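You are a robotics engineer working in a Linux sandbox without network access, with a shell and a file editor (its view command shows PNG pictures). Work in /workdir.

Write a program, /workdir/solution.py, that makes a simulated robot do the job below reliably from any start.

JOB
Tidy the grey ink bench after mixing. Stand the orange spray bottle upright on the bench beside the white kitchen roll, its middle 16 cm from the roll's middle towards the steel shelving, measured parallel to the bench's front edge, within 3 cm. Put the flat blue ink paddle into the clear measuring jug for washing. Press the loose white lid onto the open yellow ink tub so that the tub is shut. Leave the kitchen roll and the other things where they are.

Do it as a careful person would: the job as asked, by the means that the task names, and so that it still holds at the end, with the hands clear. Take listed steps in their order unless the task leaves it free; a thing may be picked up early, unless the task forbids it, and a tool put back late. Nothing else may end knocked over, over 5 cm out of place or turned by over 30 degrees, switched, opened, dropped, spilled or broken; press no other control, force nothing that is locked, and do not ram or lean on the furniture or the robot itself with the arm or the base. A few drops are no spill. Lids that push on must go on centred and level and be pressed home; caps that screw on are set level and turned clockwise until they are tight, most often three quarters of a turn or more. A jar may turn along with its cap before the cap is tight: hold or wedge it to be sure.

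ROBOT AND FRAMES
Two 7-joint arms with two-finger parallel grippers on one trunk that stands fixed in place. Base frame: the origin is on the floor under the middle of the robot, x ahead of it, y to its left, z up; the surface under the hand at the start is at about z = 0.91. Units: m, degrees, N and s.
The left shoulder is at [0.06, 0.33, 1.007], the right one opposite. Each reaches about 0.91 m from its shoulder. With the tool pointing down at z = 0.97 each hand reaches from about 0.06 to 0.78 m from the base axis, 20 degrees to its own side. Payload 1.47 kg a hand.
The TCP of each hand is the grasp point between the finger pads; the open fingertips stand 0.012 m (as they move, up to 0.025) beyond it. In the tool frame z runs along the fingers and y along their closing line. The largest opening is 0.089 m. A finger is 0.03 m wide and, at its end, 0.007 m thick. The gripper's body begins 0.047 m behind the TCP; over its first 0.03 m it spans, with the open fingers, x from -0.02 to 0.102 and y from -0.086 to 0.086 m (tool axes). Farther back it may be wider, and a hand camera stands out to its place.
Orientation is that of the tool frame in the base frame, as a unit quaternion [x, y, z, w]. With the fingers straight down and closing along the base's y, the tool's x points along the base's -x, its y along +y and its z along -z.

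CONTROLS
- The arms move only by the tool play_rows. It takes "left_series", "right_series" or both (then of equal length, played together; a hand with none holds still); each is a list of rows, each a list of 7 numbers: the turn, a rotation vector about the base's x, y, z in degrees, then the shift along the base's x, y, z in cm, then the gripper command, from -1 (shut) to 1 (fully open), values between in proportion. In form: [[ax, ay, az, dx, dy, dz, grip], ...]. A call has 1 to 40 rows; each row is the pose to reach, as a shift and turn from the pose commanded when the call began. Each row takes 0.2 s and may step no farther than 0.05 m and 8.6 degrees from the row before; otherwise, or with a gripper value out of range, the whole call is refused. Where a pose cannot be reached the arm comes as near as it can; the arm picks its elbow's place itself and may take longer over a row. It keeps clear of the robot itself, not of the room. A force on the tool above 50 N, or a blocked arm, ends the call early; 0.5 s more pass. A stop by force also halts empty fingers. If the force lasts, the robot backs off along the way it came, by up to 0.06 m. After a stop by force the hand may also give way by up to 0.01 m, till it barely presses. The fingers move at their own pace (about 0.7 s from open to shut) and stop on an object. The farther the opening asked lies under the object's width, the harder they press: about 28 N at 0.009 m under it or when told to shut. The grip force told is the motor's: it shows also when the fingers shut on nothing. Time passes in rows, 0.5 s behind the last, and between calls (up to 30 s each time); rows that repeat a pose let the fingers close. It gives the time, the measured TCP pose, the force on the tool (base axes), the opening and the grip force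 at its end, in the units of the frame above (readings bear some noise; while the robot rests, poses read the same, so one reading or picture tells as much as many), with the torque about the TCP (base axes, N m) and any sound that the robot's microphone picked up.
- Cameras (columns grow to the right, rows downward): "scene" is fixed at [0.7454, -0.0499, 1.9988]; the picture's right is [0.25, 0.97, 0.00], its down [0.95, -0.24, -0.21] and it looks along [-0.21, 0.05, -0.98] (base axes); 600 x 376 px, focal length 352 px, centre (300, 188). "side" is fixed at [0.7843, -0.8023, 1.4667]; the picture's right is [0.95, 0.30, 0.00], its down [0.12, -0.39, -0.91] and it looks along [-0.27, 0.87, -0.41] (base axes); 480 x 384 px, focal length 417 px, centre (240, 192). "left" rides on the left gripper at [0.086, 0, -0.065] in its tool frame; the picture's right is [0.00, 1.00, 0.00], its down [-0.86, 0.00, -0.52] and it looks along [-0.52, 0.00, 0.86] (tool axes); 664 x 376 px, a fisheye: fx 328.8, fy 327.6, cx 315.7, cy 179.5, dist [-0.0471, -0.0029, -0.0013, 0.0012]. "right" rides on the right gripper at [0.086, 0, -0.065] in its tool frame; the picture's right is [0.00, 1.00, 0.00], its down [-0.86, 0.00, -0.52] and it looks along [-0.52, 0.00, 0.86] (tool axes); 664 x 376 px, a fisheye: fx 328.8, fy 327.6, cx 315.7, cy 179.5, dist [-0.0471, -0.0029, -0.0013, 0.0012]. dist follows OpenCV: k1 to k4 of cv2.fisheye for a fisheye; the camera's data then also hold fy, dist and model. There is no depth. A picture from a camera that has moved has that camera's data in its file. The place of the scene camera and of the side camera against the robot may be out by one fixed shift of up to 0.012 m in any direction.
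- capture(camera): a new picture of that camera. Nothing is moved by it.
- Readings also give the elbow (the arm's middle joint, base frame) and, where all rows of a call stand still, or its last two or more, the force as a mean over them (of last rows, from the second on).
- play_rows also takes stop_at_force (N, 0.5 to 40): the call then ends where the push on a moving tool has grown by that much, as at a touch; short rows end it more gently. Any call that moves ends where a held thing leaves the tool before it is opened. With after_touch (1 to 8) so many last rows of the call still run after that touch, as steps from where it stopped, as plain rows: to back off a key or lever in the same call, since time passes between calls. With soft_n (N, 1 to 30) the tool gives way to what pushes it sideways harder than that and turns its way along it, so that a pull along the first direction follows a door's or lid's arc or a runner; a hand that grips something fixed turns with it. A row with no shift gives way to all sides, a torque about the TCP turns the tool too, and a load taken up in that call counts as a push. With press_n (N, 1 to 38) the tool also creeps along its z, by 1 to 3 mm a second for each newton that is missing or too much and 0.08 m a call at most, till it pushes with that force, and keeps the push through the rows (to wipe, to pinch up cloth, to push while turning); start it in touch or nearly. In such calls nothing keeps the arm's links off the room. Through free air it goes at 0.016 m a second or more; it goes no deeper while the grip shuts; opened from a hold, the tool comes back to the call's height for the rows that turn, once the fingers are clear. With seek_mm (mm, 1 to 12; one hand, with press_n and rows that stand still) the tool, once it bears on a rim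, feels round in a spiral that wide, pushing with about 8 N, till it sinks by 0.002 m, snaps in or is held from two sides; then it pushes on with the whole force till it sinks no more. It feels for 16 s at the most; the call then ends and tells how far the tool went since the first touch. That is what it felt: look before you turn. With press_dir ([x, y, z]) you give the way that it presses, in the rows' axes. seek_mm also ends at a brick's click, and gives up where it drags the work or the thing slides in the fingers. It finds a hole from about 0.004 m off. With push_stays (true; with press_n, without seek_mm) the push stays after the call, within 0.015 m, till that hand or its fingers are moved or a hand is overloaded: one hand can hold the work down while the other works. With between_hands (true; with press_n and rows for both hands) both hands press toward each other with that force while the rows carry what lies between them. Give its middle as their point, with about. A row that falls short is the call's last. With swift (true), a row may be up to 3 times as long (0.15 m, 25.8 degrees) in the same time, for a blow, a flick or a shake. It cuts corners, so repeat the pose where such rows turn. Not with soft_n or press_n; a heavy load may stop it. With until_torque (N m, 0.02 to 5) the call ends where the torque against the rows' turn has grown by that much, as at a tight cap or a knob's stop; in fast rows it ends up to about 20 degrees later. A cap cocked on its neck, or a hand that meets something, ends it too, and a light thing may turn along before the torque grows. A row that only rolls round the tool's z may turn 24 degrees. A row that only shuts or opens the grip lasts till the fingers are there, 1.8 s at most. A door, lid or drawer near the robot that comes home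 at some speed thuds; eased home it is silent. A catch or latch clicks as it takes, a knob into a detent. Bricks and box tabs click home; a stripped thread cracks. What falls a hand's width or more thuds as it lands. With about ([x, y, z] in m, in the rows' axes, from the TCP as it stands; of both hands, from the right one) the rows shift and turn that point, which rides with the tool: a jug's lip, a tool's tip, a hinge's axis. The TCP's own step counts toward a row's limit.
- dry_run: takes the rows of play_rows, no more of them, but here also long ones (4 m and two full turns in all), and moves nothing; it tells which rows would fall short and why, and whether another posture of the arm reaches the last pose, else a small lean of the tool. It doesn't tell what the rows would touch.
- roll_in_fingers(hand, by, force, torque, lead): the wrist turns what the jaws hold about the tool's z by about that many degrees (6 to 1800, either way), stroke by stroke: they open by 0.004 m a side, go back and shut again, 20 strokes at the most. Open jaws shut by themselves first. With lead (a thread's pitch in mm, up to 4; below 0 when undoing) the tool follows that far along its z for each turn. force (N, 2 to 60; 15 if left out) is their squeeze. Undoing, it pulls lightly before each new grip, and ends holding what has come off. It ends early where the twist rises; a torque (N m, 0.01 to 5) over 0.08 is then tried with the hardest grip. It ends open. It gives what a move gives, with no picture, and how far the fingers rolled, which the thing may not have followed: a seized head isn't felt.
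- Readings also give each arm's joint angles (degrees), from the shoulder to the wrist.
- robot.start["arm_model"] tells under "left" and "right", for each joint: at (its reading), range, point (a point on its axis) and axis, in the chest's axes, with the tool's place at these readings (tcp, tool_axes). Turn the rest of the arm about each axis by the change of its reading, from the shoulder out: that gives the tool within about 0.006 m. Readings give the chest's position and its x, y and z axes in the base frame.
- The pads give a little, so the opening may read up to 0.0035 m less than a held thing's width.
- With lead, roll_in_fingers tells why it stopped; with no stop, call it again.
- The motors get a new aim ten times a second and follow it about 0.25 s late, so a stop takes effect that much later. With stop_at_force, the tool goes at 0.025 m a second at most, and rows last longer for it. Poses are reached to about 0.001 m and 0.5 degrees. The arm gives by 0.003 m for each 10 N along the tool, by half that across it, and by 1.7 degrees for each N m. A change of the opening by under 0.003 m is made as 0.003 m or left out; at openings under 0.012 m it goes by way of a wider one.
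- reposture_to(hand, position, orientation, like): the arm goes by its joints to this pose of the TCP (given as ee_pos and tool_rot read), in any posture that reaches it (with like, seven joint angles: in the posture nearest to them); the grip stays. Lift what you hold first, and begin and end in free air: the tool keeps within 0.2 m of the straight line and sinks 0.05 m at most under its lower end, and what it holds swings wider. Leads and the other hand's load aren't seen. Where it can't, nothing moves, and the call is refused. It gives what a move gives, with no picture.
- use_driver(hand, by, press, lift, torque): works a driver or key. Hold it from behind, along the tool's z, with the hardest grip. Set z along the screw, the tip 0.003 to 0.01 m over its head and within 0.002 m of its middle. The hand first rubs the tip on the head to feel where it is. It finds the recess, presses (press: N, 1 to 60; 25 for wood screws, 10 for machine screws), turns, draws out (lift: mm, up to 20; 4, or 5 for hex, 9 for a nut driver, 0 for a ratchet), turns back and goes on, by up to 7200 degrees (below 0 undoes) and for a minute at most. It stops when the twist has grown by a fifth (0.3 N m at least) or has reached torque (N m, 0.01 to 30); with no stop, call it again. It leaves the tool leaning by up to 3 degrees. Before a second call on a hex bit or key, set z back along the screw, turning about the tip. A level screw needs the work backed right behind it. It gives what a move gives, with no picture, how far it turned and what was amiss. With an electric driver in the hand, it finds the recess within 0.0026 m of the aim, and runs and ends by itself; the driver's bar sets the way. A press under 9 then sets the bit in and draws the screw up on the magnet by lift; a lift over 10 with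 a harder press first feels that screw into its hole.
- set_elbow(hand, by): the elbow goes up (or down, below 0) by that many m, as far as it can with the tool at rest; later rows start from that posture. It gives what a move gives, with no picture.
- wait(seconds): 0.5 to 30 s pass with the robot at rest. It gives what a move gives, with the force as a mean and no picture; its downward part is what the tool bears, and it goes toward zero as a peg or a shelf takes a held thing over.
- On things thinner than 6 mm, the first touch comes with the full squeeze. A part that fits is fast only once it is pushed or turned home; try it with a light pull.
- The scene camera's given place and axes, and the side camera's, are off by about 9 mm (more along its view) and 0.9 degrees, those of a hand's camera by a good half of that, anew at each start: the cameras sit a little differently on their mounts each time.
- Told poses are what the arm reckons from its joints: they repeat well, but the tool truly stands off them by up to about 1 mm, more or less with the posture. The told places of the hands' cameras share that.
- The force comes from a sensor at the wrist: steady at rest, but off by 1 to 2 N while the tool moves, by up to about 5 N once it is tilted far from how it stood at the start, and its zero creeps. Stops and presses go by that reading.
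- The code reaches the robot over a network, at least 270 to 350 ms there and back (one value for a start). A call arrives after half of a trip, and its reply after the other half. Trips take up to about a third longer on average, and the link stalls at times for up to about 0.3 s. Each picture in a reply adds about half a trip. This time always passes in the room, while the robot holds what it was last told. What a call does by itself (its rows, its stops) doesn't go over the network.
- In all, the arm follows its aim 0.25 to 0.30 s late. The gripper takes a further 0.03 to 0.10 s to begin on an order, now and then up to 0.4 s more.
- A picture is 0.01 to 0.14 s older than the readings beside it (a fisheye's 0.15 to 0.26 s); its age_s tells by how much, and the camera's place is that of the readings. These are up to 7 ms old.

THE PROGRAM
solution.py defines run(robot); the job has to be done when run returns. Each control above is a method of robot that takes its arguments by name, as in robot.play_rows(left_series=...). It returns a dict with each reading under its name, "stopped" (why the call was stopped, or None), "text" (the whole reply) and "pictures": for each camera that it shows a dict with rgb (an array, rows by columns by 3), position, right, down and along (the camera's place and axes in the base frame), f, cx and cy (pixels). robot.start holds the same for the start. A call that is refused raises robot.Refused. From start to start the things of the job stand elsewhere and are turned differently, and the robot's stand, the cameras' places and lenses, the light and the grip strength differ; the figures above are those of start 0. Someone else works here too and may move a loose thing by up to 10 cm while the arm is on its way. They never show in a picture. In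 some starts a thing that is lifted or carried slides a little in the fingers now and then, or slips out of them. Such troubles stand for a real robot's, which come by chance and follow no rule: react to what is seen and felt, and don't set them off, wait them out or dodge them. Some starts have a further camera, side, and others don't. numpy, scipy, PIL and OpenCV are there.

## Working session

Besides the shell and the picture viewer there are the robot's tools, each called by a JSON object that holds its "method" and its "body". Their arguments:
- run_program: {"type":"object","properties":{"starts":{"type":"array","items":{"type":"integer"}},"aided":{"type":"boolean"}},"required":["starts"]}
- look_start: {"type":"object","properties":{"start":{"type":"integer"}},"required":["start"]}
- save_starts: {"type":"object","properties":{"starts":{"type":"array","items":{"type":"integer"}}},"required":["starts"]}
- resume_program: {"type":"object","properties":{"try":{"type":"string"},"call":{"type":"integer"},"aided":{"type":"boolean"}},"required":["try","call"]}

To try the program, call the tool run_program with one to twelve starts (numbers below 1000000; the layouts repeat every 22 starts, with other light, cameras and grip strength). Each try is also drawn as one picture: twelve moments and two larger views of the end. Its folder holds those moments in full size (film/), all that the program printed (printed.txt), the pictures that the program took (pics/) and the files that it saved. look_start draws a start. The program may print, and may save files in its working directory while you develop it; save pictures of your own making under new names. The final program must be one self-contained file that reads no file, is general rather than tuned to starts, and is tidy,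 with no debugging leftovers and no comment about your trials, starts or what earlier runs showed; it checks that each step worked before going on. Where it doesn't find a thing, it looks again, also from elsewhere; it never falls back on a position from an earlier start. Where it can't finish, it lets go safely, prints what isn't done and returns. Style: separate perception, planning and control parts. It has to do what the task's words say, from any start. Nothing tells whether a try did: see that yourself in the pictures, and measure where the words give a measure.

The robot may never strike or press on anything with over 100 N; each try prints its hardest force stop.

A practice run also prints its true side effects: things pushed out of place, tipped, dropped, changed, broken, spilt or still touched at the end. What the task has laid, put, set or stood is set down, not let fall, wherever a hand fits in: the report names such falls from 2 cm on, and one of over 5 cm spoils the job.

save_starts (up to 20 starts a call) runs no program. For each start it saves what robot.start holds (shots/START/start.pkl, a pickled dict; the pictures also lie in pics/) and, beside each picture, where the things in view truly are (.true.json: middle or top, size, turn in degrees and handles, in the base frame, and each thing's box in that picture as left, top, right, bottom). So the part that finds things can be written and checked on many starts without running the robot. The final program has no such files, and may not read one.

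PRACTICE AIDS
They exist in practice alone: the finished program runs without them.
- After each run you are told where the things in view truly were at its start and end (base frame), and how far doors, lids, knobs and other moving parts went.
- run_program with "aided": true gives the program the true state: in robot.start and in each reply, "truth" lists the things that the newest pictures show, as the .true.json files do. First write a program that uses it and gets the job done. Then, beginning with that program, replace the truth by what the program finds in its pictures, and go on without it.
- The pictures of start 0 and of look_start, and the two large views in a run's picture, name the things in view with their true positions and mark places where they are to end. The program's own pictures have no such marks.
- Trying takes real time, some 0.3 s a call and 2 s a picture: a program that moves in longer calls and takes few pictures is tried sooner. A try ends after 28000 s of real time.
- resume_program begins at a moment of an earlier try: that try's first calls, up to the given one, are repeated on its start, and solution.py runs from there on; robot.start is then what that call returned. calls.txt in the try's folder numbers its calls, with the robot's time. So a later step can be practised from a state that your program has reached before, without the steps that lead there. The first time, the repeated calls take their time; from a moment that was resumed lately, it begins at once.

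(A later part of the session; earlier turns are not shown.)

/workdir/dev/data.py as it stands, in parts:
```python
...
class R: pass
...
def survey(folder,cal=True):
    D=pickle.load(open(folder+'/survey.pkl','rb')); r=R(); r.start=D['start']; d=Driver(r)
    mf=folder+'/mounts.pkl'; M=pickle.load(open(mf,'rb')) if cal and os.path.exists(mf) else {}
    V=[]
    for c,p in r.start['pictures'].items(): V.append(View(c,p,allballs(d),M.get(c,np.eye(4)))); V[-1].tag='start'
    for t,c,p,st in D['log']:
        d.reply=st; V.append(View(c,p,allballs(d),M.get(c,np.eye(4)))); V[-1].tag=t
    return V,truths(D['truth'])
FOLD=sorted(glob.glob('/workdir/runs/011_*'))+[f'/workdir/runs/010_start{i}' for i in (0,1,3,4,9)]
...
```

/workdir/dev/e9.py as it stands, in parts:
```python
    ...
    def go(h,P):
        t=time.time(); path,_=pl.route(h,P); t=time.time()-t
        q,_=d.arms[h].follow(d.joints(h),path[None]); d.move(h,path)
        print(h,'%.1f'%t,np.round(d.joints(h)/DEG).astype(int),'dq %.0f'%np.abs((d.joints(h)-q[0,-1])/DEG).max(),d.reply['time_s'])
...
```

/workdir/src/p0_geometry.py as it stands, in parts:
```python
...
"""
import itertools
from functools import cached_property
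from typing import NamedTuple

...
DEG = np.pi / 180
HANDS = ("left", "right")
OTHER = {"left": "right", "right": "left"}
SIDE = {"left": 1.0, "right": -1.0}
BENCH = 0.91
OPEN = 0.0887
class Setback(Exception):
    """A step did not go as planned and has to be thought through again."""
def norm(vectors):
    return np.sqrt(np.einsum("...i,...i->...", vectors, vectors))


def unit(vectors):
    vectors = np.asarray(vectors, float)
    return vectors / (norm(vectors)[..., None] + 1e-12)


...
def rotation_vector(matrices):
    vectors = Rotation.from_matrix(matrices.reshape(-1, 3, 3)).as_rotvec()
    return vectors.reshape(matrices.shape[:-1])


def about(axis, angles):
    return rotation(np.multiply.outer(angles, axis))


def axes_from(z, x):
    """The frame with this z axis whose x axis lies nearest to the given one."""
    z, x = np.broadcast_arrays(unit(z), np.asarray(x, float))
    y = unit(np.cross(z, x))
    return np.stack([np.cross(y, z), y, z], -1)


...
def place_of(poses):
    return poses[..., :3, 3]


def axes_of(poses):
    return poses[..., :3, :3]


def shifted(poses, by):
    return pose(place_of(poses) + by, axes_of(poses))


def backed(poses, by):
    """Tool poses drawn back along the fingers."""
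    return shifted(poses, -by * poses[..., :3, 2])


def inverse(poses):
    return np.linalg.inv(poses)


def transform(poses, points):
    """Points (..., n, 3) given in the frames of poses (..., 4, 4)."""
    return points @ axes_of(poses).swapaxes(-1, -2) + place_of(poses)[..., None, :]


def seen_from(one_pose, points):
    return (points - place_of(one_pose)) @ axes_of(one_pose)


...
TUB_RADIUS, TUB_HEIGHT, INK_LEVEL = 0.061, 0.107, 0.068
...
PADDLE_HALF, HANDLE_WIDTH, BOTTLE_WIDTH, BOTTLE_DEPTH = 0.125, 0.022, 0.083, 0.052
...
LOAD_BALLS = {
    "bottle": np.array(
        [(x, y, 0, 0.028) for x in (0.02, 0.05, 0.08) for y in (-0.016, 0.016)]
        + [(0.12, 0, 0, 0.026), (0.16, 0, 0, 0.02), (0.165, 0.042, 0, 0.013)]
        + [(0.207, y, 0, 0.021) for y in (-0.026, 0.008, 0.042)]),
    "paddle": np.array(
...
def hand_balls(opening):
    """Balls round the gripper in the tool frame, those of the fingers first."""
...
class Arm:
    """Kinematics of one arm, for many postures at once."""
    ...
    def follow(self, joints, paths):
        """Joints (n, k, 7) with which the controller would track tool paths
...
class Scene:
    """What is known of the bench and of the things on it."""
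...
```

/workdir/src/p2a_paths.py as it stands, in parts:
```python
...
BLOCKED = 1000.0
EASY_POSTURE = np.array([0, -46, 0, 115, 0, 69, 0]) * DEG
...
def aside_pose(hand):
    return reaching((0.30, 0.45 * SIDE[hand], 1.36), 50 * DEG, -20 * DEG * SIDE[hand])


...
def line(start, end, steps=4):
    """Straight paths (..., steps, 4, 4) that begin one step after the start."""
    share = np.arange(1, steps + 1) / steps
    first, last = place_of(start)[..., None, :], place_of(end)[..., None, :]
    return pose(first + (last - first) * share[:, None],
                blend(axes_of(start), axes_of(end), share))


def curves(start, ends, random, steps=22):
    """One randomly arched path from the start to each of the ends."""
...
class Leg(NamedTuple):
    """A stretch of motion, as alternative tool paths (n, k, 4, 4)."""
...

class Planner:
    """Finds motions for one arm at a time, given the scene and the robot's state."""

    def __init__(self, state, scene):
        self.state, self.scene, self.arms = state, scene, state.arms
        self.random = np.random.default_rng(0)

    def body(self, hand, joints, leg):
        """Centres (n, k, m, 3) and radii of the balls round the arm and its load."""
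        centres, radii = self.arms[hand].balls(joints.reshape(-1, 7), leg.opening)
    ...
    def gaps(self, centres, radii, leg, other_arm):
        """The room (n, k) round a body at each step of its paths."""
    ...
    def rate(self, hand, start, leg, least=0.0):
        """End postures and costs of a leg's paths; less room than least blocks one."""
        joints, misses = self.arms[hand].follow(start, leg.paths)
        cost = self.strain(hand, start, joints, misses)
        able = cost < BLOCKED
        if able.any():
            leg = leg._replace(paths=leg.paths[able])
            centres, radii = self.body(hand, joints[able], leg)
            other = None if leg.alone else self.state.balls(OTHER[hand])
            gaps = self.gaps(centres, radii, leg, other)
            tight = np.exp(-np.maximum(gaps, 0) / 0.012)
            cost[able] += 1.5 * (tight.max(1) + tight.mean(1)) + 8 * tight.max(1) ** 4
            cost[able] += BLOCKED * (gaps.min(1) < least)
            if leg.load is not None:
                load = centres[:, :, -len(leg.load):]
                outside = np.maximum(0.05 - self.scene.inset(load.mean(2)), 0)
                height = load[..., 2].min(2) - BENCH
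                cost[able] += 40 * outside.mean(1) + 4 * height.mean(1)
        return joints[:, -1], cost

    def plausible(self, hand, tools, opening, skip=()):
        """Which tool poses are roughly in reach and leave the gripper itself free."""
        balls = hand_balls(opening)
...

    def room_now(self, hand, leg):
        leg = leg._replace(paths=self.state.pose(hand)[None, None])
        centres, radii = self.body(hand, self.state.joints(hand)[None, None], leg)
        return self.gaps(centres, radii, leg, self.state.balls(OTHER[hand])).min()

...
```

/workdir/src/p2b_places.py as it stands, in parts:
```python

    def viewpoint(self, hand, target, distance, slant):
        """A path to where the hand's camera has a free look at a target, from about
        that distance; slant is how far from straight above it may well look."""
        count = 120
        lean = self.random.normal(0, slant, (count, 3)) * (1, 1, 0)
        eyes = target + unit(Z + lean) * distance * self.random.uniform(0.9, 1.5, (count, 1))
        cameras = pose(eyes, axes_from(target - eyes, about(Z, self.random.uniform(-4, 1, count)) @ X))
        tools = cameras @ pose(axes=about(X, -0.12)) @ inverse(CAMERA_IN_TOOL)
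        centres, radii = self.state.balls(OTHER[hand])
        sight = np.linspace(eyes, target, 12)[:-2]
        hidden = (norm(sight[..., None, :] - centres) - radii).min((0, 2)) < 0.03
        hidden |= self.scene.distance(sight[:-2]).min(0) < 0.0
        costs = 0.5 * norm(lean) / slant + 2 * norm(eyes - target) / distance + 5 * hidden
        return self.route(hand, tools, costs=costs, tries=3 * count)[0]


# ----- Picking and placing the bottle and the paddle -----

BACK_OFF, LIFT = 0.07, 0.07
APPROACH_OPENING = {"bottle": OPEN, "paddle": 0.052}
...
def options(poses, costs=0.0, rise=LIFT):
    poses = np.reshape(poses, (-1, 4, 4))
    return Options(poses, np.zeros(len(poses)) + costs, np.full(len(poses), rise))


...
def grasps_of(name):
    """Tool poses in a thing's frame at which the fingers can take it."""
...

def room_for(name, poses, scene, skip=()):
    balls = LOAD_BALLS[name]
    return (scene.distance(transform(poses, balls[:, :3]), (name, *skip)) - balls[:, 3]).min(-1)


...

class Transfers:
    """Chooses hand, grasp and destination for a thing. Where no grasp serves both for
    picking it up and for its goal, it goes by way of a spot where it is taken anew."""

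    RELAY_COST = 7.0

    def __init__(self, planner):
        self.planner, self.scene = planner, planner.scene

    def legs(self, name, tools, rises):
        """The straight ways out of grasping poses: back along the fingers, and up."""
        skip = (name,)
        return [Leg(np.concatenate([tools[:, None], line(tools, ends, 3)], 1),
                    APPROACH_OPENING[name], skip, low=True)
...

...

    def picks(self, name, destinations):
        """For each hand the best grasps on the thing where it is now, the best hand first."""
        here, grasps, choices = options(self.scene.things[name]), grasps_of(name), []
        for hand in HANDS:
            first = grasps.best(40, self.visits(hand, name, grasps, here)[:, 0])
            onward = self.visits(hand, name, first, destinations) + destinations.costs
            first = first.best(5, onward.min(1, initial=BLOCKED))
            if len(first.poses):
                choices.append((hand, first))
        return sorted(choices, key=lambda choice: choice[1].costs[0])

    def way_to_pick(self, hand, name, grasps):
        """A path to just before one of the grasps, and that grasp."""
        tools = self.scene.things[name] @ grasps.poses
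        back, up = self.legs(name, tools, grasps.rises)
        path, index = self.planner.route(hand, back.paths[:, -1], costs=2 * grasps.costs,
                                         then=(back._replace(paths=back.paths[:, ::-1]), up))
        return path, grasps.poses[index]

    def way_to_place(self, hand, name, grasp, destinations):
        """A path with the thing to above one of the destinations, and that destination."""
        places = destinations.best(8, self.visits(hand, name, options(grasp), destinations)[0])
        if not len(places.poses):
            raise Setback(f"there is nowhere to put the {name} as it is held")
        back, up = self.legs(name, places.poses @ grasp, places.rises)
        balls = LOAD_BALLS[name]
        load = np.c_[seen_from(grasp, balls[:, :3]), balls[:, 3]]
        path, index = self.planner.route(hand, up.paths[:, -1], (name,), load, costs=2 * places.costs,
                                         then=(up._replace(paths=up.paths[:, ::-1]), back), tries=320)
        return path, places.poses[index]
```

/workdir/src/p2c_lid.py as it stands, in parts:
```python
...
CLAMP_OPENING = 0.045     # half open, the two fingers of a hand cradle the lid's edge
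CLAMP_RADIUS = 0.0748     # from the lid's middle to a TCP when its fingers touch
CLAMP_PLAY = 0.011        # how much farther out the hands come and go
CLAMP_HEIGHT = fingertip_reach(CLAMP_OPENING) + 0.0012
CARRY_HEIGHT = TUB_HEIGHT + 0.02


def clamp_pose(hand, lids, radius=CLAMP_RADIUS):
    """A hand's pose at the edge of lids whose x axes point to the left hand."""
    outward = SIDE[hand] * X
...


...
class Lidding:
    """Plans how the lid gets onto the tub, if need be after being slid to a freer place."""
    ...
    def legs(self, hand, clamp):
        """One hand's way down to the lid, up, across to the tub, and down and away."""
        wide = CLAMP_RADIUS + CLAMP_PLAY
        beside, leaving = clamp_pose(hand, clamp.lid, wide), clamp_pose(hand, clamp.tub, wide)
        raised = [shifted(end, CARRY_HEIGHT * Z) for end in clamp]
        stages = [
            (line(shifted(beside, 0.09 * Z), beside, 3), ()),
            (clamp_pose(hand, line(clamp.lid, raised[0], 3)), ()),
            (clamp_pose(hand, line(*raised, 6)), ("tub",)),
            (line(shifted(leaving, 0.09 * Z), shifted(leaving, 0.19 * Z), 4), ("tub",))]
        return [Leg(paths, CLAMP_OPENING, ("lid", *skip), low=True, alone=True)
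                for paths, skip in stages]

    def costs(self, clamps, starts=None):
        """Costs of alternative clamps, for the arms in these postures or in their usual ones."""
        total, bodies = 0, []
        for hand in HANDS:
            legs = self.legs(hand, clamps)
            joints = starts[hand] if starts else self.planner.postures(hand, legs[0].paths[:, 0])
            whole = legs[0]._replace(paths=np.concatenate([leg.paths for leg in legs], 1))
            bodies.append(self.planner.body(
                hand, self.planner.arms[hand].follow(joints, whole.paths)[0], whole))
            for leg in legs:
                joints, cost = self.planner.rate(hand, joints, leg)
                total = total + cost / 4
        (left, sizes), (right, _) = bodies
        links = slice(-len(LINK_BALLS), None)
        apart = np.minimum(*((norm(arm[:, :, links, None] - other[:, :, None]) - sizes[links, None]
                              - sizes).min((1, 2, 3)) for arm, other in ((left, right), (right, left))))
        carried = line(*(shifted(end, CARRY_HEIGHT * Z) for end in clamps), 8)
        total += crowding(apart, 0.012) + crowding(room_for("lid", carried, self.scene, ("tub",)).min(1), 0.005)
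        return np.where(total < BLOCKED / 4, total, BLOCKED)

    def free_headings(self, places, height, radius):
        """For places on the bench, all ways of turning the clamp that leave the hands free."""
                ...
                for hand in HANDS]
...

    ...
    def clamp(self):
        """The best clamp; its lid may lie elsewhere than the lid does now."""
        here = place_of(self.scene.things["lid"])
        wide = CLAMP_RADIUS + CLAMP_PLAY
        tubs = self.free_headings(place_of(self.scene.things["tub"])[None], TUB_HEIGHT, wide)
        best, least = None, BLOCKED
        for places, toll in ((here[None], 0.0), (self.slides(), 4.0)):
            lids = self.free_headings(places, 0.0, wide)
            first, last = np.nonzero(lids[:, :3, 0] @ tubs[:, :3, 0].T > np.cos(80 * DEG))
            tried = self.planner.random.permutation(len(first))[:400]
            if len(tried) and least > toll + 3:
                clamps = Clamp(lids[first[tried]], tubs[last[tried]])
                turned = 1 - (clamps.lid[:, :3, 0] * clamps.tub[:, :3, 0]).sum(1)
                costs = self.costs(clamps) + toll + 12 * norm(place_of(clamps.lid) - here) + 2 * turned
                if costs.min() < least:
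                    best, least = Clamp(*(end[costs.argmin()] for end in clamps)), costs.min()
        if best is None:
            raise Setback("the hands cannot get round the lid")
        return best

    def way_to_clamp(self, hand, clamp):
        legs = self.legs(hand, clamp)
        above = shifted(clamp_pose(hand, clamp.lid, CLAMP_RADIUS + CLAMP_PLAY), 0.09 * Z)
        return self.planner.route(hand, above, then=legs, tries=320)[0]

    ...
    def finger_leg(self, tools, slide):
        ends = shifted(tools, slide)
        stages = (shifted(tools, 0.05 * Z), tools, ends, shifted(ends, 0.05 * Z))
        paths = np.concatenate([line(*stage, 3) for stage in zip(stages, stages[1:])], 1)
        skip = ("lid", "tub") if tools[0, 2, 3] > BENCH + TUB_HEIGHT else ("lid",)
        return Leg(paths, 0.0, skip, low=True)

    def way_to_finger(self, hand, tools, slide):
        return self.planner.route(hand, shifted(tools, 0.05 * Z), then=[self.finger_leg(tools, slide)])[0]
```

```bash
cd /workdir && cat > src/p3a_state.py <<'EOF'


# =============================================================================
# Control: the robot's readings and its motions
# =============================================================================

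GIVE = 0.00016       # how far an arm yields sideways for each newton
SQUEEZE = 12.0       # the force with which both hands clamp the lid


class Driver:
    """Plays tool paths on the robot and keeps its latest readings."""

    def __init__(self, robot):
        self.robot, self.reply = robot, robot.start
        self.arms = {hand: Arm(hand, robot.start) for hand in HANDS}
        self.asked = {hand: OPEN for hand in HANDS}
        self.zeros = {hand: np.zeros(3) for hand in HANDS}

    def pose(self, hand):
        axes = Rotation.from_quat(self.reply[f"{hand}_tool_rot"]).as_matrix()
        return pose(self.reply[f"{hand}_ee_pos"], axes)

    def joints(self, hand):
        return np.array(self.reply[f"{hand}_joint angles"]) * DEG

    def opening(self, hand):
        return self.reply[f"{hand}_gripper_width"]

    def force(self, hand):
        """The force on a tool, beyond what it read when last tared."""
        return self.reply.get(f"{hand}_mean force", self.reply[f"{hand}_force"]) - self.zeros[hand]

    def balls(self, hand):
        centres, radii = self.arms[hand].balls(self.joints(hand)[None], self.opening(hand))
        return centres[0], radii

    def picture(self, camera):
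        return self.robot.capture(camera=camera)["pictures"][camera]

    def tare(self):
        self.reply = self.robot.wait(seconds=0.5)
        self.zeros = {hand: self.zeros[hand] + self.force(hand) for hand in HANDS}

    def rows(self, hand, start, path):
        turns = rotation_vector(axes_of(path) @ axes_of(start).T) / DEG
        shifts = (place_of(path) - place_of(start)) * 100
        grips = np.full(len(path), 2 * self.asked[hand] / OPEN - 1)
        return np.c_[turns, shifts, grips].tolist()

    @staticmethod
    def subdivided(paths, pace):
        """The hands' paths with poses put in between, so that no row is too long."""
        counts = 1
        for path in paths.values():
            moves = inverse(path[:-1]) @ path[1:]
            size = np.maximum(norm(place_of(moves)) / 0.04,
                              norm(rotation_vector(axes_of(moves))) / (7.5 * DEG))
            counts = np.maximum(counts, np.ceil(size / pace).astype(int))
        return {hand: np.concatenate([path[:1], *map(line, path[:-1], path[1:], counts)])
                for hand, path in paths.items()}

    def play(self, paths, pace=1.0, starts=None, **options):
        """Move the hands along their paths; tells whether they got to the end. The
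        starts are the poses last commanded, where a load keeps the tools from them."""
        starts = starts or {hand: self.pose(hand) for hand in paths}
        paths = self.subdivided({hand: np.concatenate([starts[hand][None], path.reshape(-1, 4, 4)])
                                 for hand, path in paths.items()}, pace)
        steps = np.arange(1, len(next(iter(paths.values()))))
        for part in np.array_split(steps, -(-len(steps) // 40)):
            series = {f"{hand}_series": self.rows(hand, path[part[0] - 1], path[part])
                      for hand, path in paths.items()}
            self.reply = self.robot.play_rows(**series, **options)
            if self.reply["stopped"] or any("out of reach" in key for key in self.reply):
                return False
        return True

    def move(self, paths, pace=1.0, **options):
        if not self.play(paths, pace, **options):
            raise Setback(f"a move was cut short: {self.reply['stopped'] or 'out of reach'}")

    def grip(self, hand, opening):
        if opening != self.asked[hand]:
            self.asked[hand] = opening
            self.play({hand: self.pose(hand)})

    def lift_elbow(self, hand):
        self.reply = self.robot.set_elbow(hand=hand, by=0.3)

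    def touch(self, hand, expected, force=3.0, beyond=0.015):
        """Lower the tool until it meets something at about the expected pose; tells
        whether it did."""
        start = self.pose(hand)
        near = shifted(expected, min(0.006, start[2, 3] - expected[2, 3]) * Z)
        if self.play({hand: near}, 0.12, stop_at_force=2 * force):
            self.play({hand: shifted(expected, -beyond * Z)}, 0.03, stop_at_force=force)
        return "force" in (self.reply["stopped"] or "")

    def press(self, hand, force, slide=0 * Z):
        """Push along the fingers, moving on sideways if asked; tells whether it snapped."""
        steps = 6 + int(norm(slide) / 0.004)
        start = self.pose(hand)
        self.play({hand: line(start, shifted(start, slide), steps)}, press_n=force)
        return "snap" in str(self.reply.get("heard"))

    def squeeze(self):
        """The force with which the hands press on what is between them."""
        outward = unit(place_of(self.pose("left") - self.pose("right")))
        return outward @ (self.force("left") - self.force("right")) / 2

    def clamped(self):
        """The pose of a lid between the hands, and how far the hands are from its middle."""
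        left, right = (place_of(self.pose(hand)) for hand in HANDS)
        return (pose((left + right) / 2 - CLAMP_HEIGHT * Z, axes_from(Z, left - right)),
                norm(left - right) / 2)

    def carry(self, lids, pace=0.5):
        """Move a clamped lid along a path, and bring the squeeze to what it should be."""
        lid, radius = self.clamped()
        yielded = GIVE * max(self.squeeze(), 0.0) * lid[:3, 0]
        starts = {hand: shifted(self.pose(hand), -SIDE[hand] * yielded) for hand in HANDS}
        self.move({hand: clamp_pose(hand, lids, radius - GIVE * SQUEEZE) for hand in HANDS},
                  pace, starts=starts)
EOF
python - <<'EOF'
import re
p='/workdir/src/p2a_paths.py'; s=open(p).read()
old=s[s.index("    def room_now(self"):s.index("    def viewpoint(self")]
new='''    def stance(self, hand):
        return Stance(self.state.pose(hand), self.state.joints(hand), self.state.opening(hand))

    def room_at(self, hand, stance, leg):
        leg = leg._replace(paths=stance.tool[None, None])
        centres, radii = self.body(hand, stance.joints[None, None], leg)
        return self.gaps(centres, radii, leg, self.state.balls(OTHER[hand])).min()

    def route(self, hand, ends, skip=(), load=None, then=(), costs=0.0, tries=160,
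              stance=None, homing=0.0):
        """The best path through free air to one of the ends, from a stance or from where
        the arm is. The legs in then, which hold one path for each end, must be possible
        after it. Homing is how much it matters that the arm ends in an easy posture."""
        ends, stance = ends.reshape(-1, 4, 4), stance or self.stance(hand)
        leg = Leg(None, stance.opening, skip, load)
        least = min(self.room_at(hand, stance, leg) - 0.002, 0.003)
        for count in (tries, 3 * tries):
            chosen = np.arange(count) % len(ends)
            paths = curves(stance.tool, ends[chosen], self.random)
            joints, cost = self.rate(hand, stance.joints, leg._replace(paths=paths), least)
            cost += np.broadcast_to(costs, len(ends))[chosen] + homing * norm(joints - EASY_POSTURE)
            for later in then:
                later = later._replace(paths=later.paths.reshape(len(ends), -1, 4, 4)[chosen])
                joints, more = self.rate(hand, joints, later)
                cost += more
            best = cost.argmin()
            if cost[best] < BLOCKED:
                return Route(paths[best], chosen[best], cost[best], joints[best])
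        raise Setback(f"there is no free way for the {hand} hand")

'''
s=s.replace(old,new)
s=s.replace('''class Planner:
''','''class Stance(NamedTuple):
    """How an arm stands."""
    tool: np.ndarray
    joints: np.ndarray
    opening: float


class Route(NamedTuple):
    """A path, which of the ends it leads to, its cost and the joints when all is done."""
    path: np.ndarray
    index: int
    cost: float
    joints: np.ndarray


class Planner:
''')
s=s.replace("tries=3 * count)[0]","tries=3 * count)")
s=s.replace('''                cost[able] += 40 * outside.mean(1) + 4 * height.mean(1)
''','''                cost[able] += 40 * outside.mean(1) + 4 * height.mean(1)
                if "tub" in self.scene.things:
                    from_ink = norm((load - place_of(self.scene.things["tub"]))[..., :2]).min(2)
                    cost[able] += 40 * np.maximum(TUB_RADIUS + 0.03 - from_ink, 0).mean(1)
''')
open(p,'w').write(s)

p='/workdir/src/p2b_places.py'; s=open(p).read()
old=s[s.index("    def picks(self"):]
new='''    def picks(self, name, destinations):
        """The most promising hands and grasps on the thing where it is now."""
        here, grasps, choices = options(self.scene.things[name]), grasps_of(name), []
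        for hand in HANDS:
            first = grasps.best(40, self.visits(hand, name, grasps, here)[:, 0])
            onward = self.visits(hand, name, first, destinations) + destinations.costs
            first = first.best(12, onward.min(1, initial=BLOCKED))
            choices += [(cost, hand, grasp) for cost, grasp in zip(first.costs, first.poses)]
        return [choice[1:] for choice in sorted(choices, key=lambda choice: choice[0])]

    def plan(self, name):
        """The best transfer among those that were thought through to their end."""
        destinations, transfers = self.destinations(name), []
        for hand, grasp in self.picks(name, destinations):
            try:
                way, lifted = self.way_to_pick(hand, name, grasp)
                onward, _ = self.way_to_place(hand, name, grasp, destinations, lifted)
            except Setback:
                continue
            transfers.append(Transfer(way.cost + onward.cost, hand, grasp, way.path, destinations))
            if len(transfers) == 4:
                break
        if not transfers:
            raise Setback(f"neither hand can take the {name}")
        return min(transfers, key=lambda transfer: transfer.cost)

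    def way_to_pick(self, hand, name, grasp):
        """The route to just before a grasp, and the arm's stance once the thing is lifted."""
        back, up = self.legs(name, (self.scene.things[name] @ grasp)[None], np.array([LIFT]))
        stance = self.planner.stance(hand)._replace(opening=APPROACH_OPENING[name])
        way = self.planner.route(hand, back.paths[:, -1], stance=stance,
                                 then=(back._replace(paths=back.paths[:, ::-1]), up))
        return way, Stance(up.paths[0, -1], way.joints, held_width(name, grasp))

    def way_to_place(self, hand, name, grasp, destinations, stance=None):
        """The route with the thing to above one of the destinations, and that destination."""
        balls = LOAD_BALLS[name]
        load = np.c_[seen_from(grasp, balls[:, :3]), balls[:, 3]]
        visits = self.visits(hand, name, options(grasp), destinations)[0]
        is_goal, ways = destinations.costs < self.RELAY_COST, []
        for kind in (is_goal, ~is_goal):
            places = destinations.best(10, visits + BLOCKED * ~kind)
            if len(places.poses) and not any(way.cost < 3 * places.costs[0] for way, _ in ways):
                back, up = self.legs(name, places.poses @ grasp, places.rises)
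                with suppress(Setback):
                    way = self.planner.route(hand, up.paths[:, -1], (name,), load, tries=300,
                                             then=(up._replace(paths=up.paths[:, ::-1]), back),
                                             costs=2 * places.costs, stance=stance)
                    ways.append((way, places.poses[way.index]))
        if not ways:
            raise Setback(f"there is nowhere to put the {name} as it is held")
        return min(ways, key=lambda choice: choice[0].cost)
'''
s=s.replace(old,new)
s=s.replace('''class Transfers:
''','''class Transfer(NamedTuple):
    """With which hand and grasp a thing is taken, the path to it and where it may go."""
    cost: float
    hand: str
    grasp: np.ndarray
    path: np.ndarray
    destinations: Options


class Transfers:
''')
s=s.replace('''def room_for(name''','''def held_width(name, grasp):
    """The opening that a grasp on a thing should give."""
    if name == "paddle":
        return HANDLE_WIDTH
    return np.hypot(BOTTLE_WIDTH * grasp[1, 1], BOTTLE_DEPTH * grasp[2, 1])


def room_for(name''')
open(p,'w').write(s)
p='/workdir/src/p0_geometry.py'; s=open(p).read()
s=s.replace("import itertools\n","import itertools\nfrom contextlib import suppress\n")
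open(p,'w').write(s)
p='/workdir/src/p2c_lid.py'; s=open(p).read()
s=s.replace("then=legs, tries=320)[0]","then=legs, tries=320).path").replace("then=[self.finger_leg(tools, slide)])[0]","then=[self.finger_leg(tools, slide)]).path")
open(p,'w').write(s)
EOF
cat > dev/plan.py <<'EOF'
from data import *
def setup(f):
    D=pickle.load(open(f+'/survey.pkl','rb')); r=R(); r.start=D['start']; d=Driver(r); sc=Scene(); sc.__dict__=pickle.load(open(f+'/scene.pkl','rb'))
    d.reply=dict(D['log'][0][3]); pl=Planner(d,sc)
    for h in HANDS: fake(d,h,line(d.pose(h),aside_pose(h),8))
    return d,sc,pl
def fake(d,h,path):
    q=d.arms[h].follow(d.joints(h),path[None])[0][0,-1]
    d.reply[h+'_joint angles']=q/DEG; d.reply[h+'_ee_pos']=place_of(path[-1]); d.reply[h+'_tool_rot']=Rotation.from_matrix(axes_of(path[-1])).as_quat()
def gdesc(g): return 'x%.3f z%.3f tilt%.0f cam%+d'%(g[0,3],g[2,3],np.arcsin(g[0,2])/DEG,np.sign(g[0,0]))
def pdesc(p): return '(%.2f %.2f %.2f) yaw%.0f el%.0f'%(*place_of(p),np.arctan2(p[1,0],p[0,0])/DEG,np.arcsin(np.clip(p[2,0],-1,1))/DEG)
if __name__=='__main__':
  for f in [FOLD[int(a)] for a in sys.argv[1:]] or FOLD[:11]:
    d,sc,pl=setup(f); tr=Transfers(pl)
    for name in('bottle','paddle'):
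        for k in range(3):
            t=time.time()
            try:
                P=tr.plan(name); h,g=P.hand,P.grasp
                fake(d,h,P.path); T=sc.things[name]@g; leg=Leg(None,APPROACH_OPENING[name],(name,),low=True)
                fake(d,h,line(d.pose(h),T)); room=pl.room_at(h,pl.stance(h),leg); fake(d,h,line(T,shifted(T,LIFT*Z)))
                w,Q=tr.way_to_place(h,name,g,P.destinations); fake(d,h,w.path); fake(d,h,line(d.pose(h),Q@g)); room2=pl.room_at(h,pl.stance(h),leg); q=d.joints(h)
                fake(d,h,line(d.pose(h),backed(Q@g,BACK_OFF))); sc.things[name]=Q
                fake(d,h,pl.route(h,aside_pose(h),homing=1).path)
            except Setback as e: print(f[-3:],name,e); break
            print(f[-3:],name,h,'c%.1f w%.1f'%(P.cost,w.cost),gdesc(g),'room %.0f'%(room*1e3),'->',pdesc(Q),'room %.0f'%(room2*1e3),np.round(q/DEG).astype(int),np.round(d.joints(h)/DEG).astype(int),'t%.1f'%(time.time()-t))
            if abs(Q[2,0])>0.5: break
    pickle.dump(sc.__dict__,open(f+'/scene2.pkl','wb'))
EOF
cd dev && timeout 570 python plan.py
```

```text
Traceback (most recent call last):
  File "<stdin>", line 3, in <module>
ValueError: substring not found
Traceback (most recent call last):
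  File "/workdir/dev/plan.py", line 19, in <module>
    P=tr.plan(name); h,g=P.hand,P.grasp
      ^^^^^^^
AttributeError: 'Transfers' object has no attribute 'plan'
```

```bash
cd /workdir && python - <<'EOF'
a=open('src/p2a_paths.py').read(); b=open('src/p2b_places.py').read()
i=b.index("\n\n# ----- Picking and placing")
s=a+b[:i]; b=b[i:]
old=s[s.index("    def room_now(self"):s.index("    def viewpoint(self")]
new='''    def stance(self, hand):
        return Stance(self.state.pose(hand), self.state.joints(hand), self.state.opening(hand))

    def room_at(self, hand, stance, leg):
        leg = leg._replace(paths=stance.tool[None, None])
        centres, radii = self.body(hand, stance.joints[None, None], leg)
        return self.gaps(centres, radii, leg, self.state.balls(OTHER[hand])).min()

    def route(self, hand, ends, skip=(), load=None, then=(), costs=0.0, tries=160,
              stance=None, homing=0.0):
        """The best path through free air to one of the ends, from a stance or from where
        the arm is. The legs in then, which hold one path for each end, must be possible
        after it. Homing is how much it matters that the arm ends in an easy posture."""
        ends, stance = ends.reshape(-1, 4, 4), stance or self.stance(hand)
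        leg = Leg(None, stance.opening, skip, load)
        least = min(self.room_at(hand, stance, leg) - 0.002, 0.003)
        for count in (tries, 3 * tries):
            chosen = np.arange(count) % len(ends)
            paths = curves(stance.tool, ends[chosen], self.random)
            joints, cost = self.rate(hand, stance.joints, leg._replace(paths=paths), least)
            cost += np.broadcast_to(costs, len(ends))[chosen] + homing * norm(joints - EASY_POSTURE)
            for later in then:
                later = later._replace(paths=later.paths.reshape(len(ends), -1, 4, 4)[chosen])
                joints, more = self.rate(hand, joints, later)
                cost += more
            best = cost.argmin()
            if cost[best] < BLOCKED:
                return Route(paths[best], chosen[best], cost[best], joints[best])
        raise Setback(f"there is no free way for the {hand} hand")

'''
s=s.replace(old,new)
s=s.replace('''class Planner:
''','''class Stance(NamedTuple):
    """How an arm stands."""
    tool: np.ndarray
    joints: np.ndarray
    opening: float


class Route(NamedTuple):
    """A path, which of the ends it leads to, its cost and the joints when all is done."""
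    path: np.ndarray
    index: int
    cost: float
    joints: np.ndarray


class Planner:
''')
s=s.replace("tries=3 * count)[0]","tries=3 * count)")
s=s.replace('''                cost[able] += 40 * outside.mean(1) + 4 * height.mean(1)
''','''                cost[able] += 40 * outside.mean(1) + 4 * height.mean(1)
                if "tub" in self.scene.things:
                    from_ink = norm((load - place_of(self.scene.things["tub"]))[..., :2]).min(2)
                    cost[able] += 40 * np.maximum(TUB_RADIUS + 0.03 - from_ink, 0).mean(1)
''')
open('src/p2a_paths.py','w').write(s)

s=b
old=s[s.index("    def picks(self"):]
new='''    def picks(self, name, destinations):
        """The most promising hands and grasps on the thing where it is now."""
        here, grasps, choices = options(self.scene.things[name]), grasps_of(name), []
        for hand in HANDS:
            first = grasps.best(40, self.visits(hand, name, grasps, here)[:, 0])
            onward = self.visits(hand, name, first, destinations) + destinations.costs
            first = first.best(12, onward.min(1, initial=BLOCKED))
            choices += [(cost, hand, grasp) for cost, grasp in zip(first.costs, first.poses)]
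        return [choice[1:] for choice in sorted(choices, key=lambda choice: choice[0])]

    def plan(self, name):
        """The best transfer among those that were thought through to their end."""
        destinations, transfers = self.destinations(name), []
        for hand, grasp in self.picks(name, destinations):
            try:
                way, lifted = self.way_to_pick(hand, name, grasp)
                onward, _ = self.way_to_place(hand, name, grasp, destinations, lifted)
            except Setback:
                continue
            transfers.append(Transfer(way.cost + onward.cost, hand, grasp, way.path, destinations))
            if len(transfers) == 4:
                break
        if not transfers:
            raise Setback(f"neither hand can take the {name}")
        return min(transfers, key=lambda transfer: transfer.cost)

    def way_to_pick(self, hand, name, grasp):
        """The route to just before a grasp, and the arm's stance once the thing is lifted."""
        back, up = self.legs(name, (self.scene.things[name] @ grasp)[None], np.array([LIFT]))
        stance = self.planner.stance(hand)._replace(opening=APPROACH_OPENING[name])
        way = self.planner.route(hand, back.paths[:, -1], stance=stance,
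                                 then=(back._replace(paths=back.paths[:, ::-1]), up))
        return way, Stance(up.paths[0, -1], way.joints, held_width(name, grasp))

    def way_to_place(self, hand, name, grasp, destinations, stance=None):
        """The route with the thing to above one of the destinations, and that destination."""
        balls = LOAD_BALLS[name]
        load = np.c_[seen_from(grasp, balls[:, :3]), balls[:, 3]]
        visits = self.visits(hand, name, options(grasp), destinations)[0]
        is_goal, ways = destinations.costs < self.RELAY_COST, []
        for kind in (is_goal, ~is_goal):
            places = destinations.best(10, visits + BLOCKED * ~kind)
            if len(places.poses) and not any(way.cost < 3 * places.costs[0] for way, _ in ways):
                back, up = self.legs(name, places.poses @ grasp, places.rises)
                with suppress(Setback):
                    way = self.planner.route(hand, up.paths[:, -1], (name,), load, tries=300,
                                             then=(up._replace(paths=up.paths[:, ::-1]), back),
                                             costs=2 * places.costs, stance=stance)
                    ways.append((way, places.poses[way.index]))
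        if not ways:
            raise Setback(f"there is nowhere to put the {name} as it is held")
        return min(ways, key=lambda choice: choice[0].cost)
'''
s=s.replace(old,new)
s=s.replace('''class Transfers:
''','''class Transfer(NamedTuple):
    """With which hand and grasp a thing is taken, the path to it and where it may go."""
    cost: float
    hand: str
    grasp: np.ndarray
    path: np.ndarray
    destinations: Options


class Transfers:
''')
s=s.replace('''def room_for(name''','''def held_width(name, grasp):
    """The opening that a grasp on a thing should give."""
    if name == "paddle":
        return HANDLE_WIDTH
    return np.hypot(BOTTLE_WIDTH * grasp[1, 1], BOTTLE_DEPTH * grasp[2, 1])


def room_for(name''')
open('src/p2b_places.py','w').write(s)
p='/workdir/src/p0_geometry.py'; s=open(p).read()
s=s.replace("import itertools\n","import itertools\nfrom contextlib import suppress\n")
open(p,'w').write(s)
p='/workdir/src/p2c_lid.py'; s=open(p).read()
s=s.replace("then=legs, tries=320)[0]","then=legs, tries=320).path").replace("then=[self.finger_leg(tools, slide)])[0]","then=[self.finger_leg(tools, slide)]).path")
open(p,'w').write(s)
EOF
cd dev && export OMP_NUM_THREADS=1 OPENBLAS_NUM_THREADS=1; (timeout 570 python plan.py 0 1 2 3 4 > /tmp/a.txt 2>&1 &  sleep 2; timeout 560 python plan.py 5 6 7 8 9 10 > /tmp/b.txt 2>&1; wait); cat /tmp/a.txt /tmp/b.txt
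```

```text
110 bottle right c22.7 w21.8 x0.076 z-0.008 tilt35 cam+1 room 36 -> (0.47 0.18 0.94) yaw83 el-5 room 35 [ 39  36  16  82  11  38 -40] [ 13 -57 -24 105   2  83 -28] t6.1
110 bottle left c7.7 w7.1 x0.076 z0.000 tilt-15 cam+1 room 37 -> (0.66 0.23 0.91) yaw-120 el90 room 28 [ 17  31  18  97 -84  89 127] [ 28 -62 -24 105 -11  84 -18] t7.3
110 paddle right c11.4 w6.3 x-0.086 z0.024 tilt10 cam+1 room 6 -> (0.76 -0.25 1.03) yaw165 el-63 room 10 [  18   19  -11   91  -38   26 -128] [ 10 -55 -24 105   5  83 -31] t4.9
111 bottle left c25.1 w22.7 x0.076 z-0.008 tilt35 cam+1 room 12 -> (0.42 0.48 0.94) yaw-40 el-5 room 37 [  1 -14 -23 142  32  41 -84] [ -4 -51 -22 105  16  85 -40] t5.2
111 bottle left c6.2 w6.0 x0.076 z0.000 tilt-15 cam+1 room 37 -> (0.68 0.29 0.91) yaw-120 el90 room 29 [  2  30  27 101 -91  86 127] [ 15 -57 -24 105   0  83 -27] t5.6
111 paddle left c3.2 w2.7 x-0.107 z0.025 tilt20 cam-1 room 37 -> (0.86 -0.09 1.03) yaw-30 el-63 room 28 [ 24  56   6  68  -6 -40   0] [ 16 -58 -24 105  -1  83 -26] t4.2
112 bottle left c26.0 w25.2 x0.060 z0.000 tilt5 cam+1 room 37 -> (0.79 0.28 0.94) yaw159 el-5 room 37 [ 16  48 -28  55  21  81 153] [ 18 -58 -24 105  -2  83 -25] t4.7
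112 bottle left c29.0 w29.1 x0.060 z0.000 tilt-15 cam+1 room 37 -> (0.60 0.35 0.91) yaw150 el90 room 5 [  -7    0   -8  139  117   50 -143] [-20 -46 -18 104  27  90 -50] t4.8
112 paddle right c2.7 w2.0 x-0.107 z0.025 tilt20 cam+1 room 37 -> (0.57 -0.07 1.03) yaw180 el-63 room 37 [  34   -3   -2  110  -34   41 -129] [ 15 -57 -24 105   0  83 -27] t5.6
113 bottle left c21.9 w21.0 x0.076 z-0.008 tilt25 cam+1 room 26 -> (0.46 0.41 0.94) yaw-34 el-5 room 37 [  0  -8  -9 135  19  40 -56] [  8 -55 -24 105   6  83 -32] t5.5
113 bottle left c8.8 w8.2 x0.076 z0.000 tilt-15 cam+1 room 37 -> (0.63 0.36 0.91) yaw165 el90 room 21 [ 96 -67 -88 146  18 -42 -80] [  5 -54 -23 105   9  84 -34] t6.2
113 paddle right c3.4 w2.5 x-0.091 z0.025 tilt20 cam+1 room 28 -> (0.66 -0.23 1.03) yaw135 el-63 room 35 [  25   12   -5   90  -42   65 -101] [ 16 -58 -24 105   0  83 -26] t5.1
114 bottle left c26.4 w24.0 x0.060 z0.000 tilt-15 cam+1 room 18 -> (0.81 0.18 0.94) yaw-174 el-5 room 37 [   1   36   18   79  -23   49 -147] [  4 -53 -23 105  10  84 -35] t6.5
114 bottle left c6.4 w5.3 x0.076 z0.000 tilt-35 cam-1 room 37 -> (0.53 0.24 0.91) yaw-120 el90 room 12 [ 21   2  12 124 -59  73 -58] [ 26 -61 -24 105  -9  84 -19] t7.6
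114 paddle left c3.3 w2.8 x-0.095 z0.025 tilt30 cam-1 room 32 -> (0.72 -0.01 1.03) yaw-30 el-63 room 28 [ 17  21  10 121  -5 -49  -1] [  5 -54 -23 105   8  84 -34] t4.9
115 bottle left c25.0 w24.3 x0.076 z0.000 tilt10 cam+1 room 37 -> (0.73 0.20 0.94) yaw107 el-5 room 22 [ 19  42 -21  64   9  78 108] [ 21 -60 -24 105  -5  83 -22] t5.2
115 bottle left c13.8 w12.8 x0.076 z0.000 tilt-15 cam+1 room 32 -> (0.59 0.33 0.91) yaw-105 el90 room 8 [ 43  21 -19 111 -67  83 130] [ 44 -68 -22 104 -24  88  -6] t5.9
115 paddle right c3.4 w2.1 x-0.105 z0.024 tilt15 cam+1 room 20 -> (0.66 -0.10 1.03) yaw165 el-63 room 37 [  27   11    1   93  -45   46 -114] [ 14 -57 -24 105   2  83 -28] t5.1
116 bottle left c24.5 w23.9 x0.076 z0.000 tilt15 cam+1 room 37 -> (0.43 0.31 0.94) yaw91 el-5 room 37 [ 15 -18 -17 140 -18  58 100] [ 24 -61 -24 105  -7  83 -21] t5.7
116 bottle left c22.7 w21.7 x0.076 z0.000 tilt-5 cam-1 room 37 -> (0.82 0.30 0.94) yaw-169 el-5 room 37 [ 20  39 -23  73  13  61   8] [ 11 -56 -24 105   4  83 -30] t5.9
116 bottle left c6.6 w5.3 x0.076 z-0.008 tilt-35 cam-1 room 37 -> (0.59 0.31 0.91) yaw-120 el90 room 12 [  5   7  19 119 -65  67 -62] [ 11 -56 -24 105   4  83 -30] t6.4
116 paddle right c2.9 w2.2 x-0.105 z0.024 tilt15 cam+1 room 32 -> (0.60 -0.13 1.03) yaw150 el-63 room 37 [ 30   2   1 102 -49  59 -99] [ 13 -57 -24 105   2  83 -28] t5.3
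117 bottle left c23.0 w22.5 x0.076 z-0.008 tilt20 cam+1 room 35 -> (0.50 -0.17 0.94) yaw-26 el-5 room 32 [ 45  48   4  55 -10  63  25] [ 17 -58 -24 105  -1  83 -25] t6.0
117 bottle right c4.7 w4.3 x0.076 z0.000 tilt-15 cam+1 room 37 -> (0.60 0.21 0.91) yaw-135 el90 room 18 [ 21  46  38 101  16 -39 -37] [  5 -54 -23 105   9  84 -34] t5.7
117 paddle right c5.5 w4.3 x-0.095 z0.025 tilt30 cam+1 room 37 -> (0.81 -0.26 1.03) yaw-45 el-63 room 30 [ 22  31   6  85 -98  74 -64] [ 18 -59 -24 105  -2  83 -25] t4.2
118 bottle left c24.0 w23.1 x0.060 z0.000 tilt15 cam+1 room 25 -> (0.56 -0.01 0.94) yaw-84 el-5 room 37 [ 32  31   6  82   5  61 -49] [ 14 -57 -24 105   1  83 -28] t5.3
118 bottle right c9.1 w8.1 x0.076 z0.000 tilt-35 cam-1 room 37 -> (0.60 0.27 0.91) yaw180 el90 room 12 [  70   57  -28   52  -31   47 -103] [ 28 -62 -24 105 -11  84 -17] t6.6
118 paddle right c5.9 w4.6 x-0.093 z0.025 tilt25 cam+1 room 19 -> (0.79 -0.04 1.03) yaw60 el-63 room 30 [ 26  31 -27  92 120  70  58] [ 11 -56 -24 105   4  83 -30] t4.3
119 bottle left c34.9 w27.5 x0.076 z-0.008 tilt40 cam+1 room 4 -> (0.61 0.21 0.94) yaw37 el-5 room 37 [ 37  17 -26 111 -34  35  75] [ 29 -63 -24 105 -12  84 -16] t3.5
119 bottle left c22.2 w20.7 x0.060 z0.000 tilt-10 cam+1 room 30 -> (0.68 0.26 0.91) yaw-120 el90 room 6 [ 69  45 -54 101 -56  57 123] [ 72 -76 -13 101 -46 104  12] t5.6
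119 paddle left c20.5 w19.2 x-0.022 z0.023 tilt5 cam-1 room 28 -> (0.50 0.36 0.92) yaw98 el0 room 37 [ 95 -34 -82 121 -41  72 -51] [ 34 -65 -23 105 -16  85 -13] t11.4
119 paddle right c3.6 w2.5 x-0.107 z0.025 tilt20 cam-1 room 36 -> (0.73 -0.18 1.03) yaw-165 el-63 room 37 [ 9 17  4 87  1 33 -3] [ 13 -57 -24 105   2  83 -28] t4.7
120 bottle left c36.1 w26.4 x0.076 z-0.008 tilt40 cam+1 room 4 -> (0.45 0.47 0.94) yaw-83 el-5 room 35 [  17   -4  -43  127   32   71 -124] [ 11 -56 -24 105   4  83 -30] t8.0
120 bottle left c12.8 w10.6 x0.076 z0.000 tilt-15 cam+1 room 34 -> (0.62 0.13 0.91) yaw165 el90 room 17 [ 154  -31 -122  139   21  -60  -34] [ 50 -70 -20 104 -29  91  -2] t6.4
120 paddle right c4.8 w4.2 x-0.091 z0.024 tilt-15 cam-1 room 37 -> (0.84 -0.17 1.03) yaw-135 el-63 room 25 [  -9   40   25   69   76   29 -100] [ 22 -60 -24 105  -5  83 -22] t4.8
```

```bash
cd /workdir && cat dev/det.py && python - <<'EOF'
p='/workdir/src/p2c_lid.py'; s=open(p).read()
s=s.replace('''CARRY_HEIGHT = TUB_HEIGHT + 0.02
''','''CARRY_HEIGHT = TUB_HEIGHT + 0.018
LID_SEAT = TUB_HEIGHT - 0.005


def at_height(poses, height):
    return shifted(poses, (BENCH + height - poses[..., 2, 3:]) * Z)


def raised(poses):
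    return bool(np.all(poses[..., 2, 3] > BENCH + TUB_HEIGHT / 2))
''')
s=s.replace('''        raised = [shifted(end, CARRY_HEIGHT * Z) for end in clamp]
        stages = [
            (line(shifted(beside, 0.09 * Z), beside, 3), ()),
            (clamp_pose(hand, line(clamp.lid, raised[0], 3)), ()),
            (clamp_pose(hand, line(*raised, 6)), ("tub",)),
''','''        aloft = [at_height(end, CARRY_HEIGHT) for end in clamp]
        below = ("tub",) if raised(clamp.lid) else ()
        stages = [
            (line(shifted(beside, 0.09 * Z), beside, 3), below),
            (clamp_pose(hand, line(clamp.lid, aloft[0], 3)), below),
            (clamp_pose(hand, line(*aloft, 6)), ("tub",)),
''')
s=s.replace("line(*(shifted(end, CARRY_HEIGHT * Z) for end in clamps), 8)","line(*(at_height(end, CARRY_HEIGHT) for end in clamps), 8)")
s=s.replace('''        best, least = None, BLOCKED
        for places, toll in ((here[None], 0.0), (self.slides(), 4.0)):
''','''        best, least = None, BLOCKED
        slides = np.zeros((0, 3)) if raised(self.scene.things["lid"]) else self.slides()
        for places, toll in ((here[None], 0.0), (slides, 4.0)):
''')
s=s.replace('''skip = ("lid", "tub") if tools[0, 2, 3] > BENCH + TUB_HEIGHT else ("lid",)
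        return Leg(paths, 0.0, skip, low=True)''','''return Leg(paths, 0.0, ("lid", "tub") if raised(tools) else ("lid",), low=True)''')
open(p,'w').write(s)
EOF
cat > /tmp/dbg.py <<'EOF'
import sys; sys.path.insert(0,'/workdir/dev')
from plan import *
for f in [FOLD[i] for i in (3,4)]:
    d,sc,pl=setup(f); sc.__dict__=pickle.load(open(f+'/scene2.pkl','rb')); L=Lidding(pl)
    wide=CLAMP_RADIUS+CLAMP_PLAY
    hd=lambda P:np.round(np.arctan2(P[:,1,0],P[:,0,0])/DEG).astype(int)
    print({k:pdesc(v) for k,v in sc.things.items()})
    tubs=L.free_headings(place_of(sc.things['tub'])[None],TUB_HEIGHT,wide); print('tub',hd(tubs))
    lids=L.free_headings(place_of(sc.things['lid'])[None],0,wide); print('lid',hd(lids))
    for h in HANDS:
        P=pose(place_of(sc.things['tub']),about(Z,np.arange(-15,196,15)*DEG))
        leg=Leg(clamp_pose(h,shifted(P,TUB_HEIGHT*Z),wide)[:,None],CLAMP_OPENING,('lid',),low=True); b=hand_balls(CLAMP_OPENING)
        print(h,np.round(1e3*pl.gaps(transform(leg.paths,b[:,:3]),b[:,3],leg,None)[:,0]))
    try: c=L.clamp(); print(pdesc(c.lid),pdesc(c.tub))
    except Setback as e: print(e)
EOF
python /tmp/dbg.py
```

```text
from data import *
rng=np.random.default_rng(0)
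for f in FOLD:
    V,T=survey(f); t=time.time(); sc=Scene()
    V=[v for v in V if v.camera in HANDS or v.tag=='home']
    if len(sys.argv)>1: V=[v for v in V if v.tag in sys.argv[1].split(',') and v.camera!='side']
    sc.front,sc.wall,sc.end=find_bench(V); b=T['bench']['top']
    o=f[-8:]+' B %.0f %.0f %.0f'%((sc.front-b[0])*1e3,(sc.wall-b[0])*1e3,(sc.end-b[1])*1e3)
    for n in('bottle','paddle','brush'):
        W,q=find_coloured(V,n,sc,rng); sc.things[n]=W; c=transform(W,SHAPES[n].middle[None])[0]
        o+=f' |{n[:3]} {q:.2f} '+(' '.join('%.0f'%x for x in (c-T[n]['centre'])*1e3) if n in T else '--')
    t1=time.time()-t
    for n in('tub','roll','lid','jug'):
        W,q=find_round(V,n,sc); sc.things[n]=W
        o+=f' |{n[:3]} {q:.2f} '+(' '.join('%.1f'%x for x in (place_of(W)-T[n].get('axis',T[n]['centre']))[:2]*1e3) if n in T else '--')
    o+=' yaw %.0f'%((np.arctan2(W[1,0],W[0,0])/DEG-T['jug']['yaw']+180)%360-180)
    print(o,'t %.1f %.1f'%(t1,time.time()-t))
    if len(sys.argv)==1: pickle.dump(sc.__dict__,open(f+'/scene.pkl','wb'))
{'bottle': '(0.63 0.36 0.91) yaw165 el90', 'paddle': '(0.66 -0.23 1.03) yaw135 el-63', 'brush': '(0.65 0.10 0.91) yaw86 el-2', 'tub': '(0.53 0.04 0.91) yaw0 el0', 'roll': '(0.63 0.53 0.91) yaw0 el0', 'lid': '(0.50 0.19 0.91) yaw0 el0', 'jug': '(0.64 -0.20 0.91) yaw168 el0'}
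tub [-15   0  15  30  45  60  75  90 105 120 135 150 165 180]
lid [ 0 15 30]
left [14. 14. 14. 14. 14. 14. 14. 14. 14. 14. 14. 14. 14. 14. 14.]
right [14. 14. 14. 14. 14. 14. 14. 14. 14. 14. 14. 14. 14. 14. 14.]
the hands cannot get round the lid
{'bottle': '(0.53 0.24 0.91) yaw-120 el90', 'paddle': '(0.72 -0.01 1.03) yaw-30 el-63', 'brush': '(0.55 0.04 0.91) yaw90 el-1', 'tub': '(0.41 -0.12 0.91) yaw0 el0', 'roll': '(0.53 0.40 0.91) yaw0 el0', 'lid': '(0.40 0.12 0.91) yaw0 el0', 'jug': '(0.74 -0.03 0.91) yaw-156 el0'}
tub [ -15    0   15   30   45   60   75   90  105  120  135  150  165  180 -165]
lid [   0   15   75  120  135  180 -165]
left [14. 14. 14. 14. 14. 14. 14. 14. 14. 14. 14. 14. 14. 14. 14.]
right [14. 14. 14. 14. 14. 14. 14. 14. 14. 14. 14. 14. 14. 14. 14.]
the hands cannot get round the lid
```

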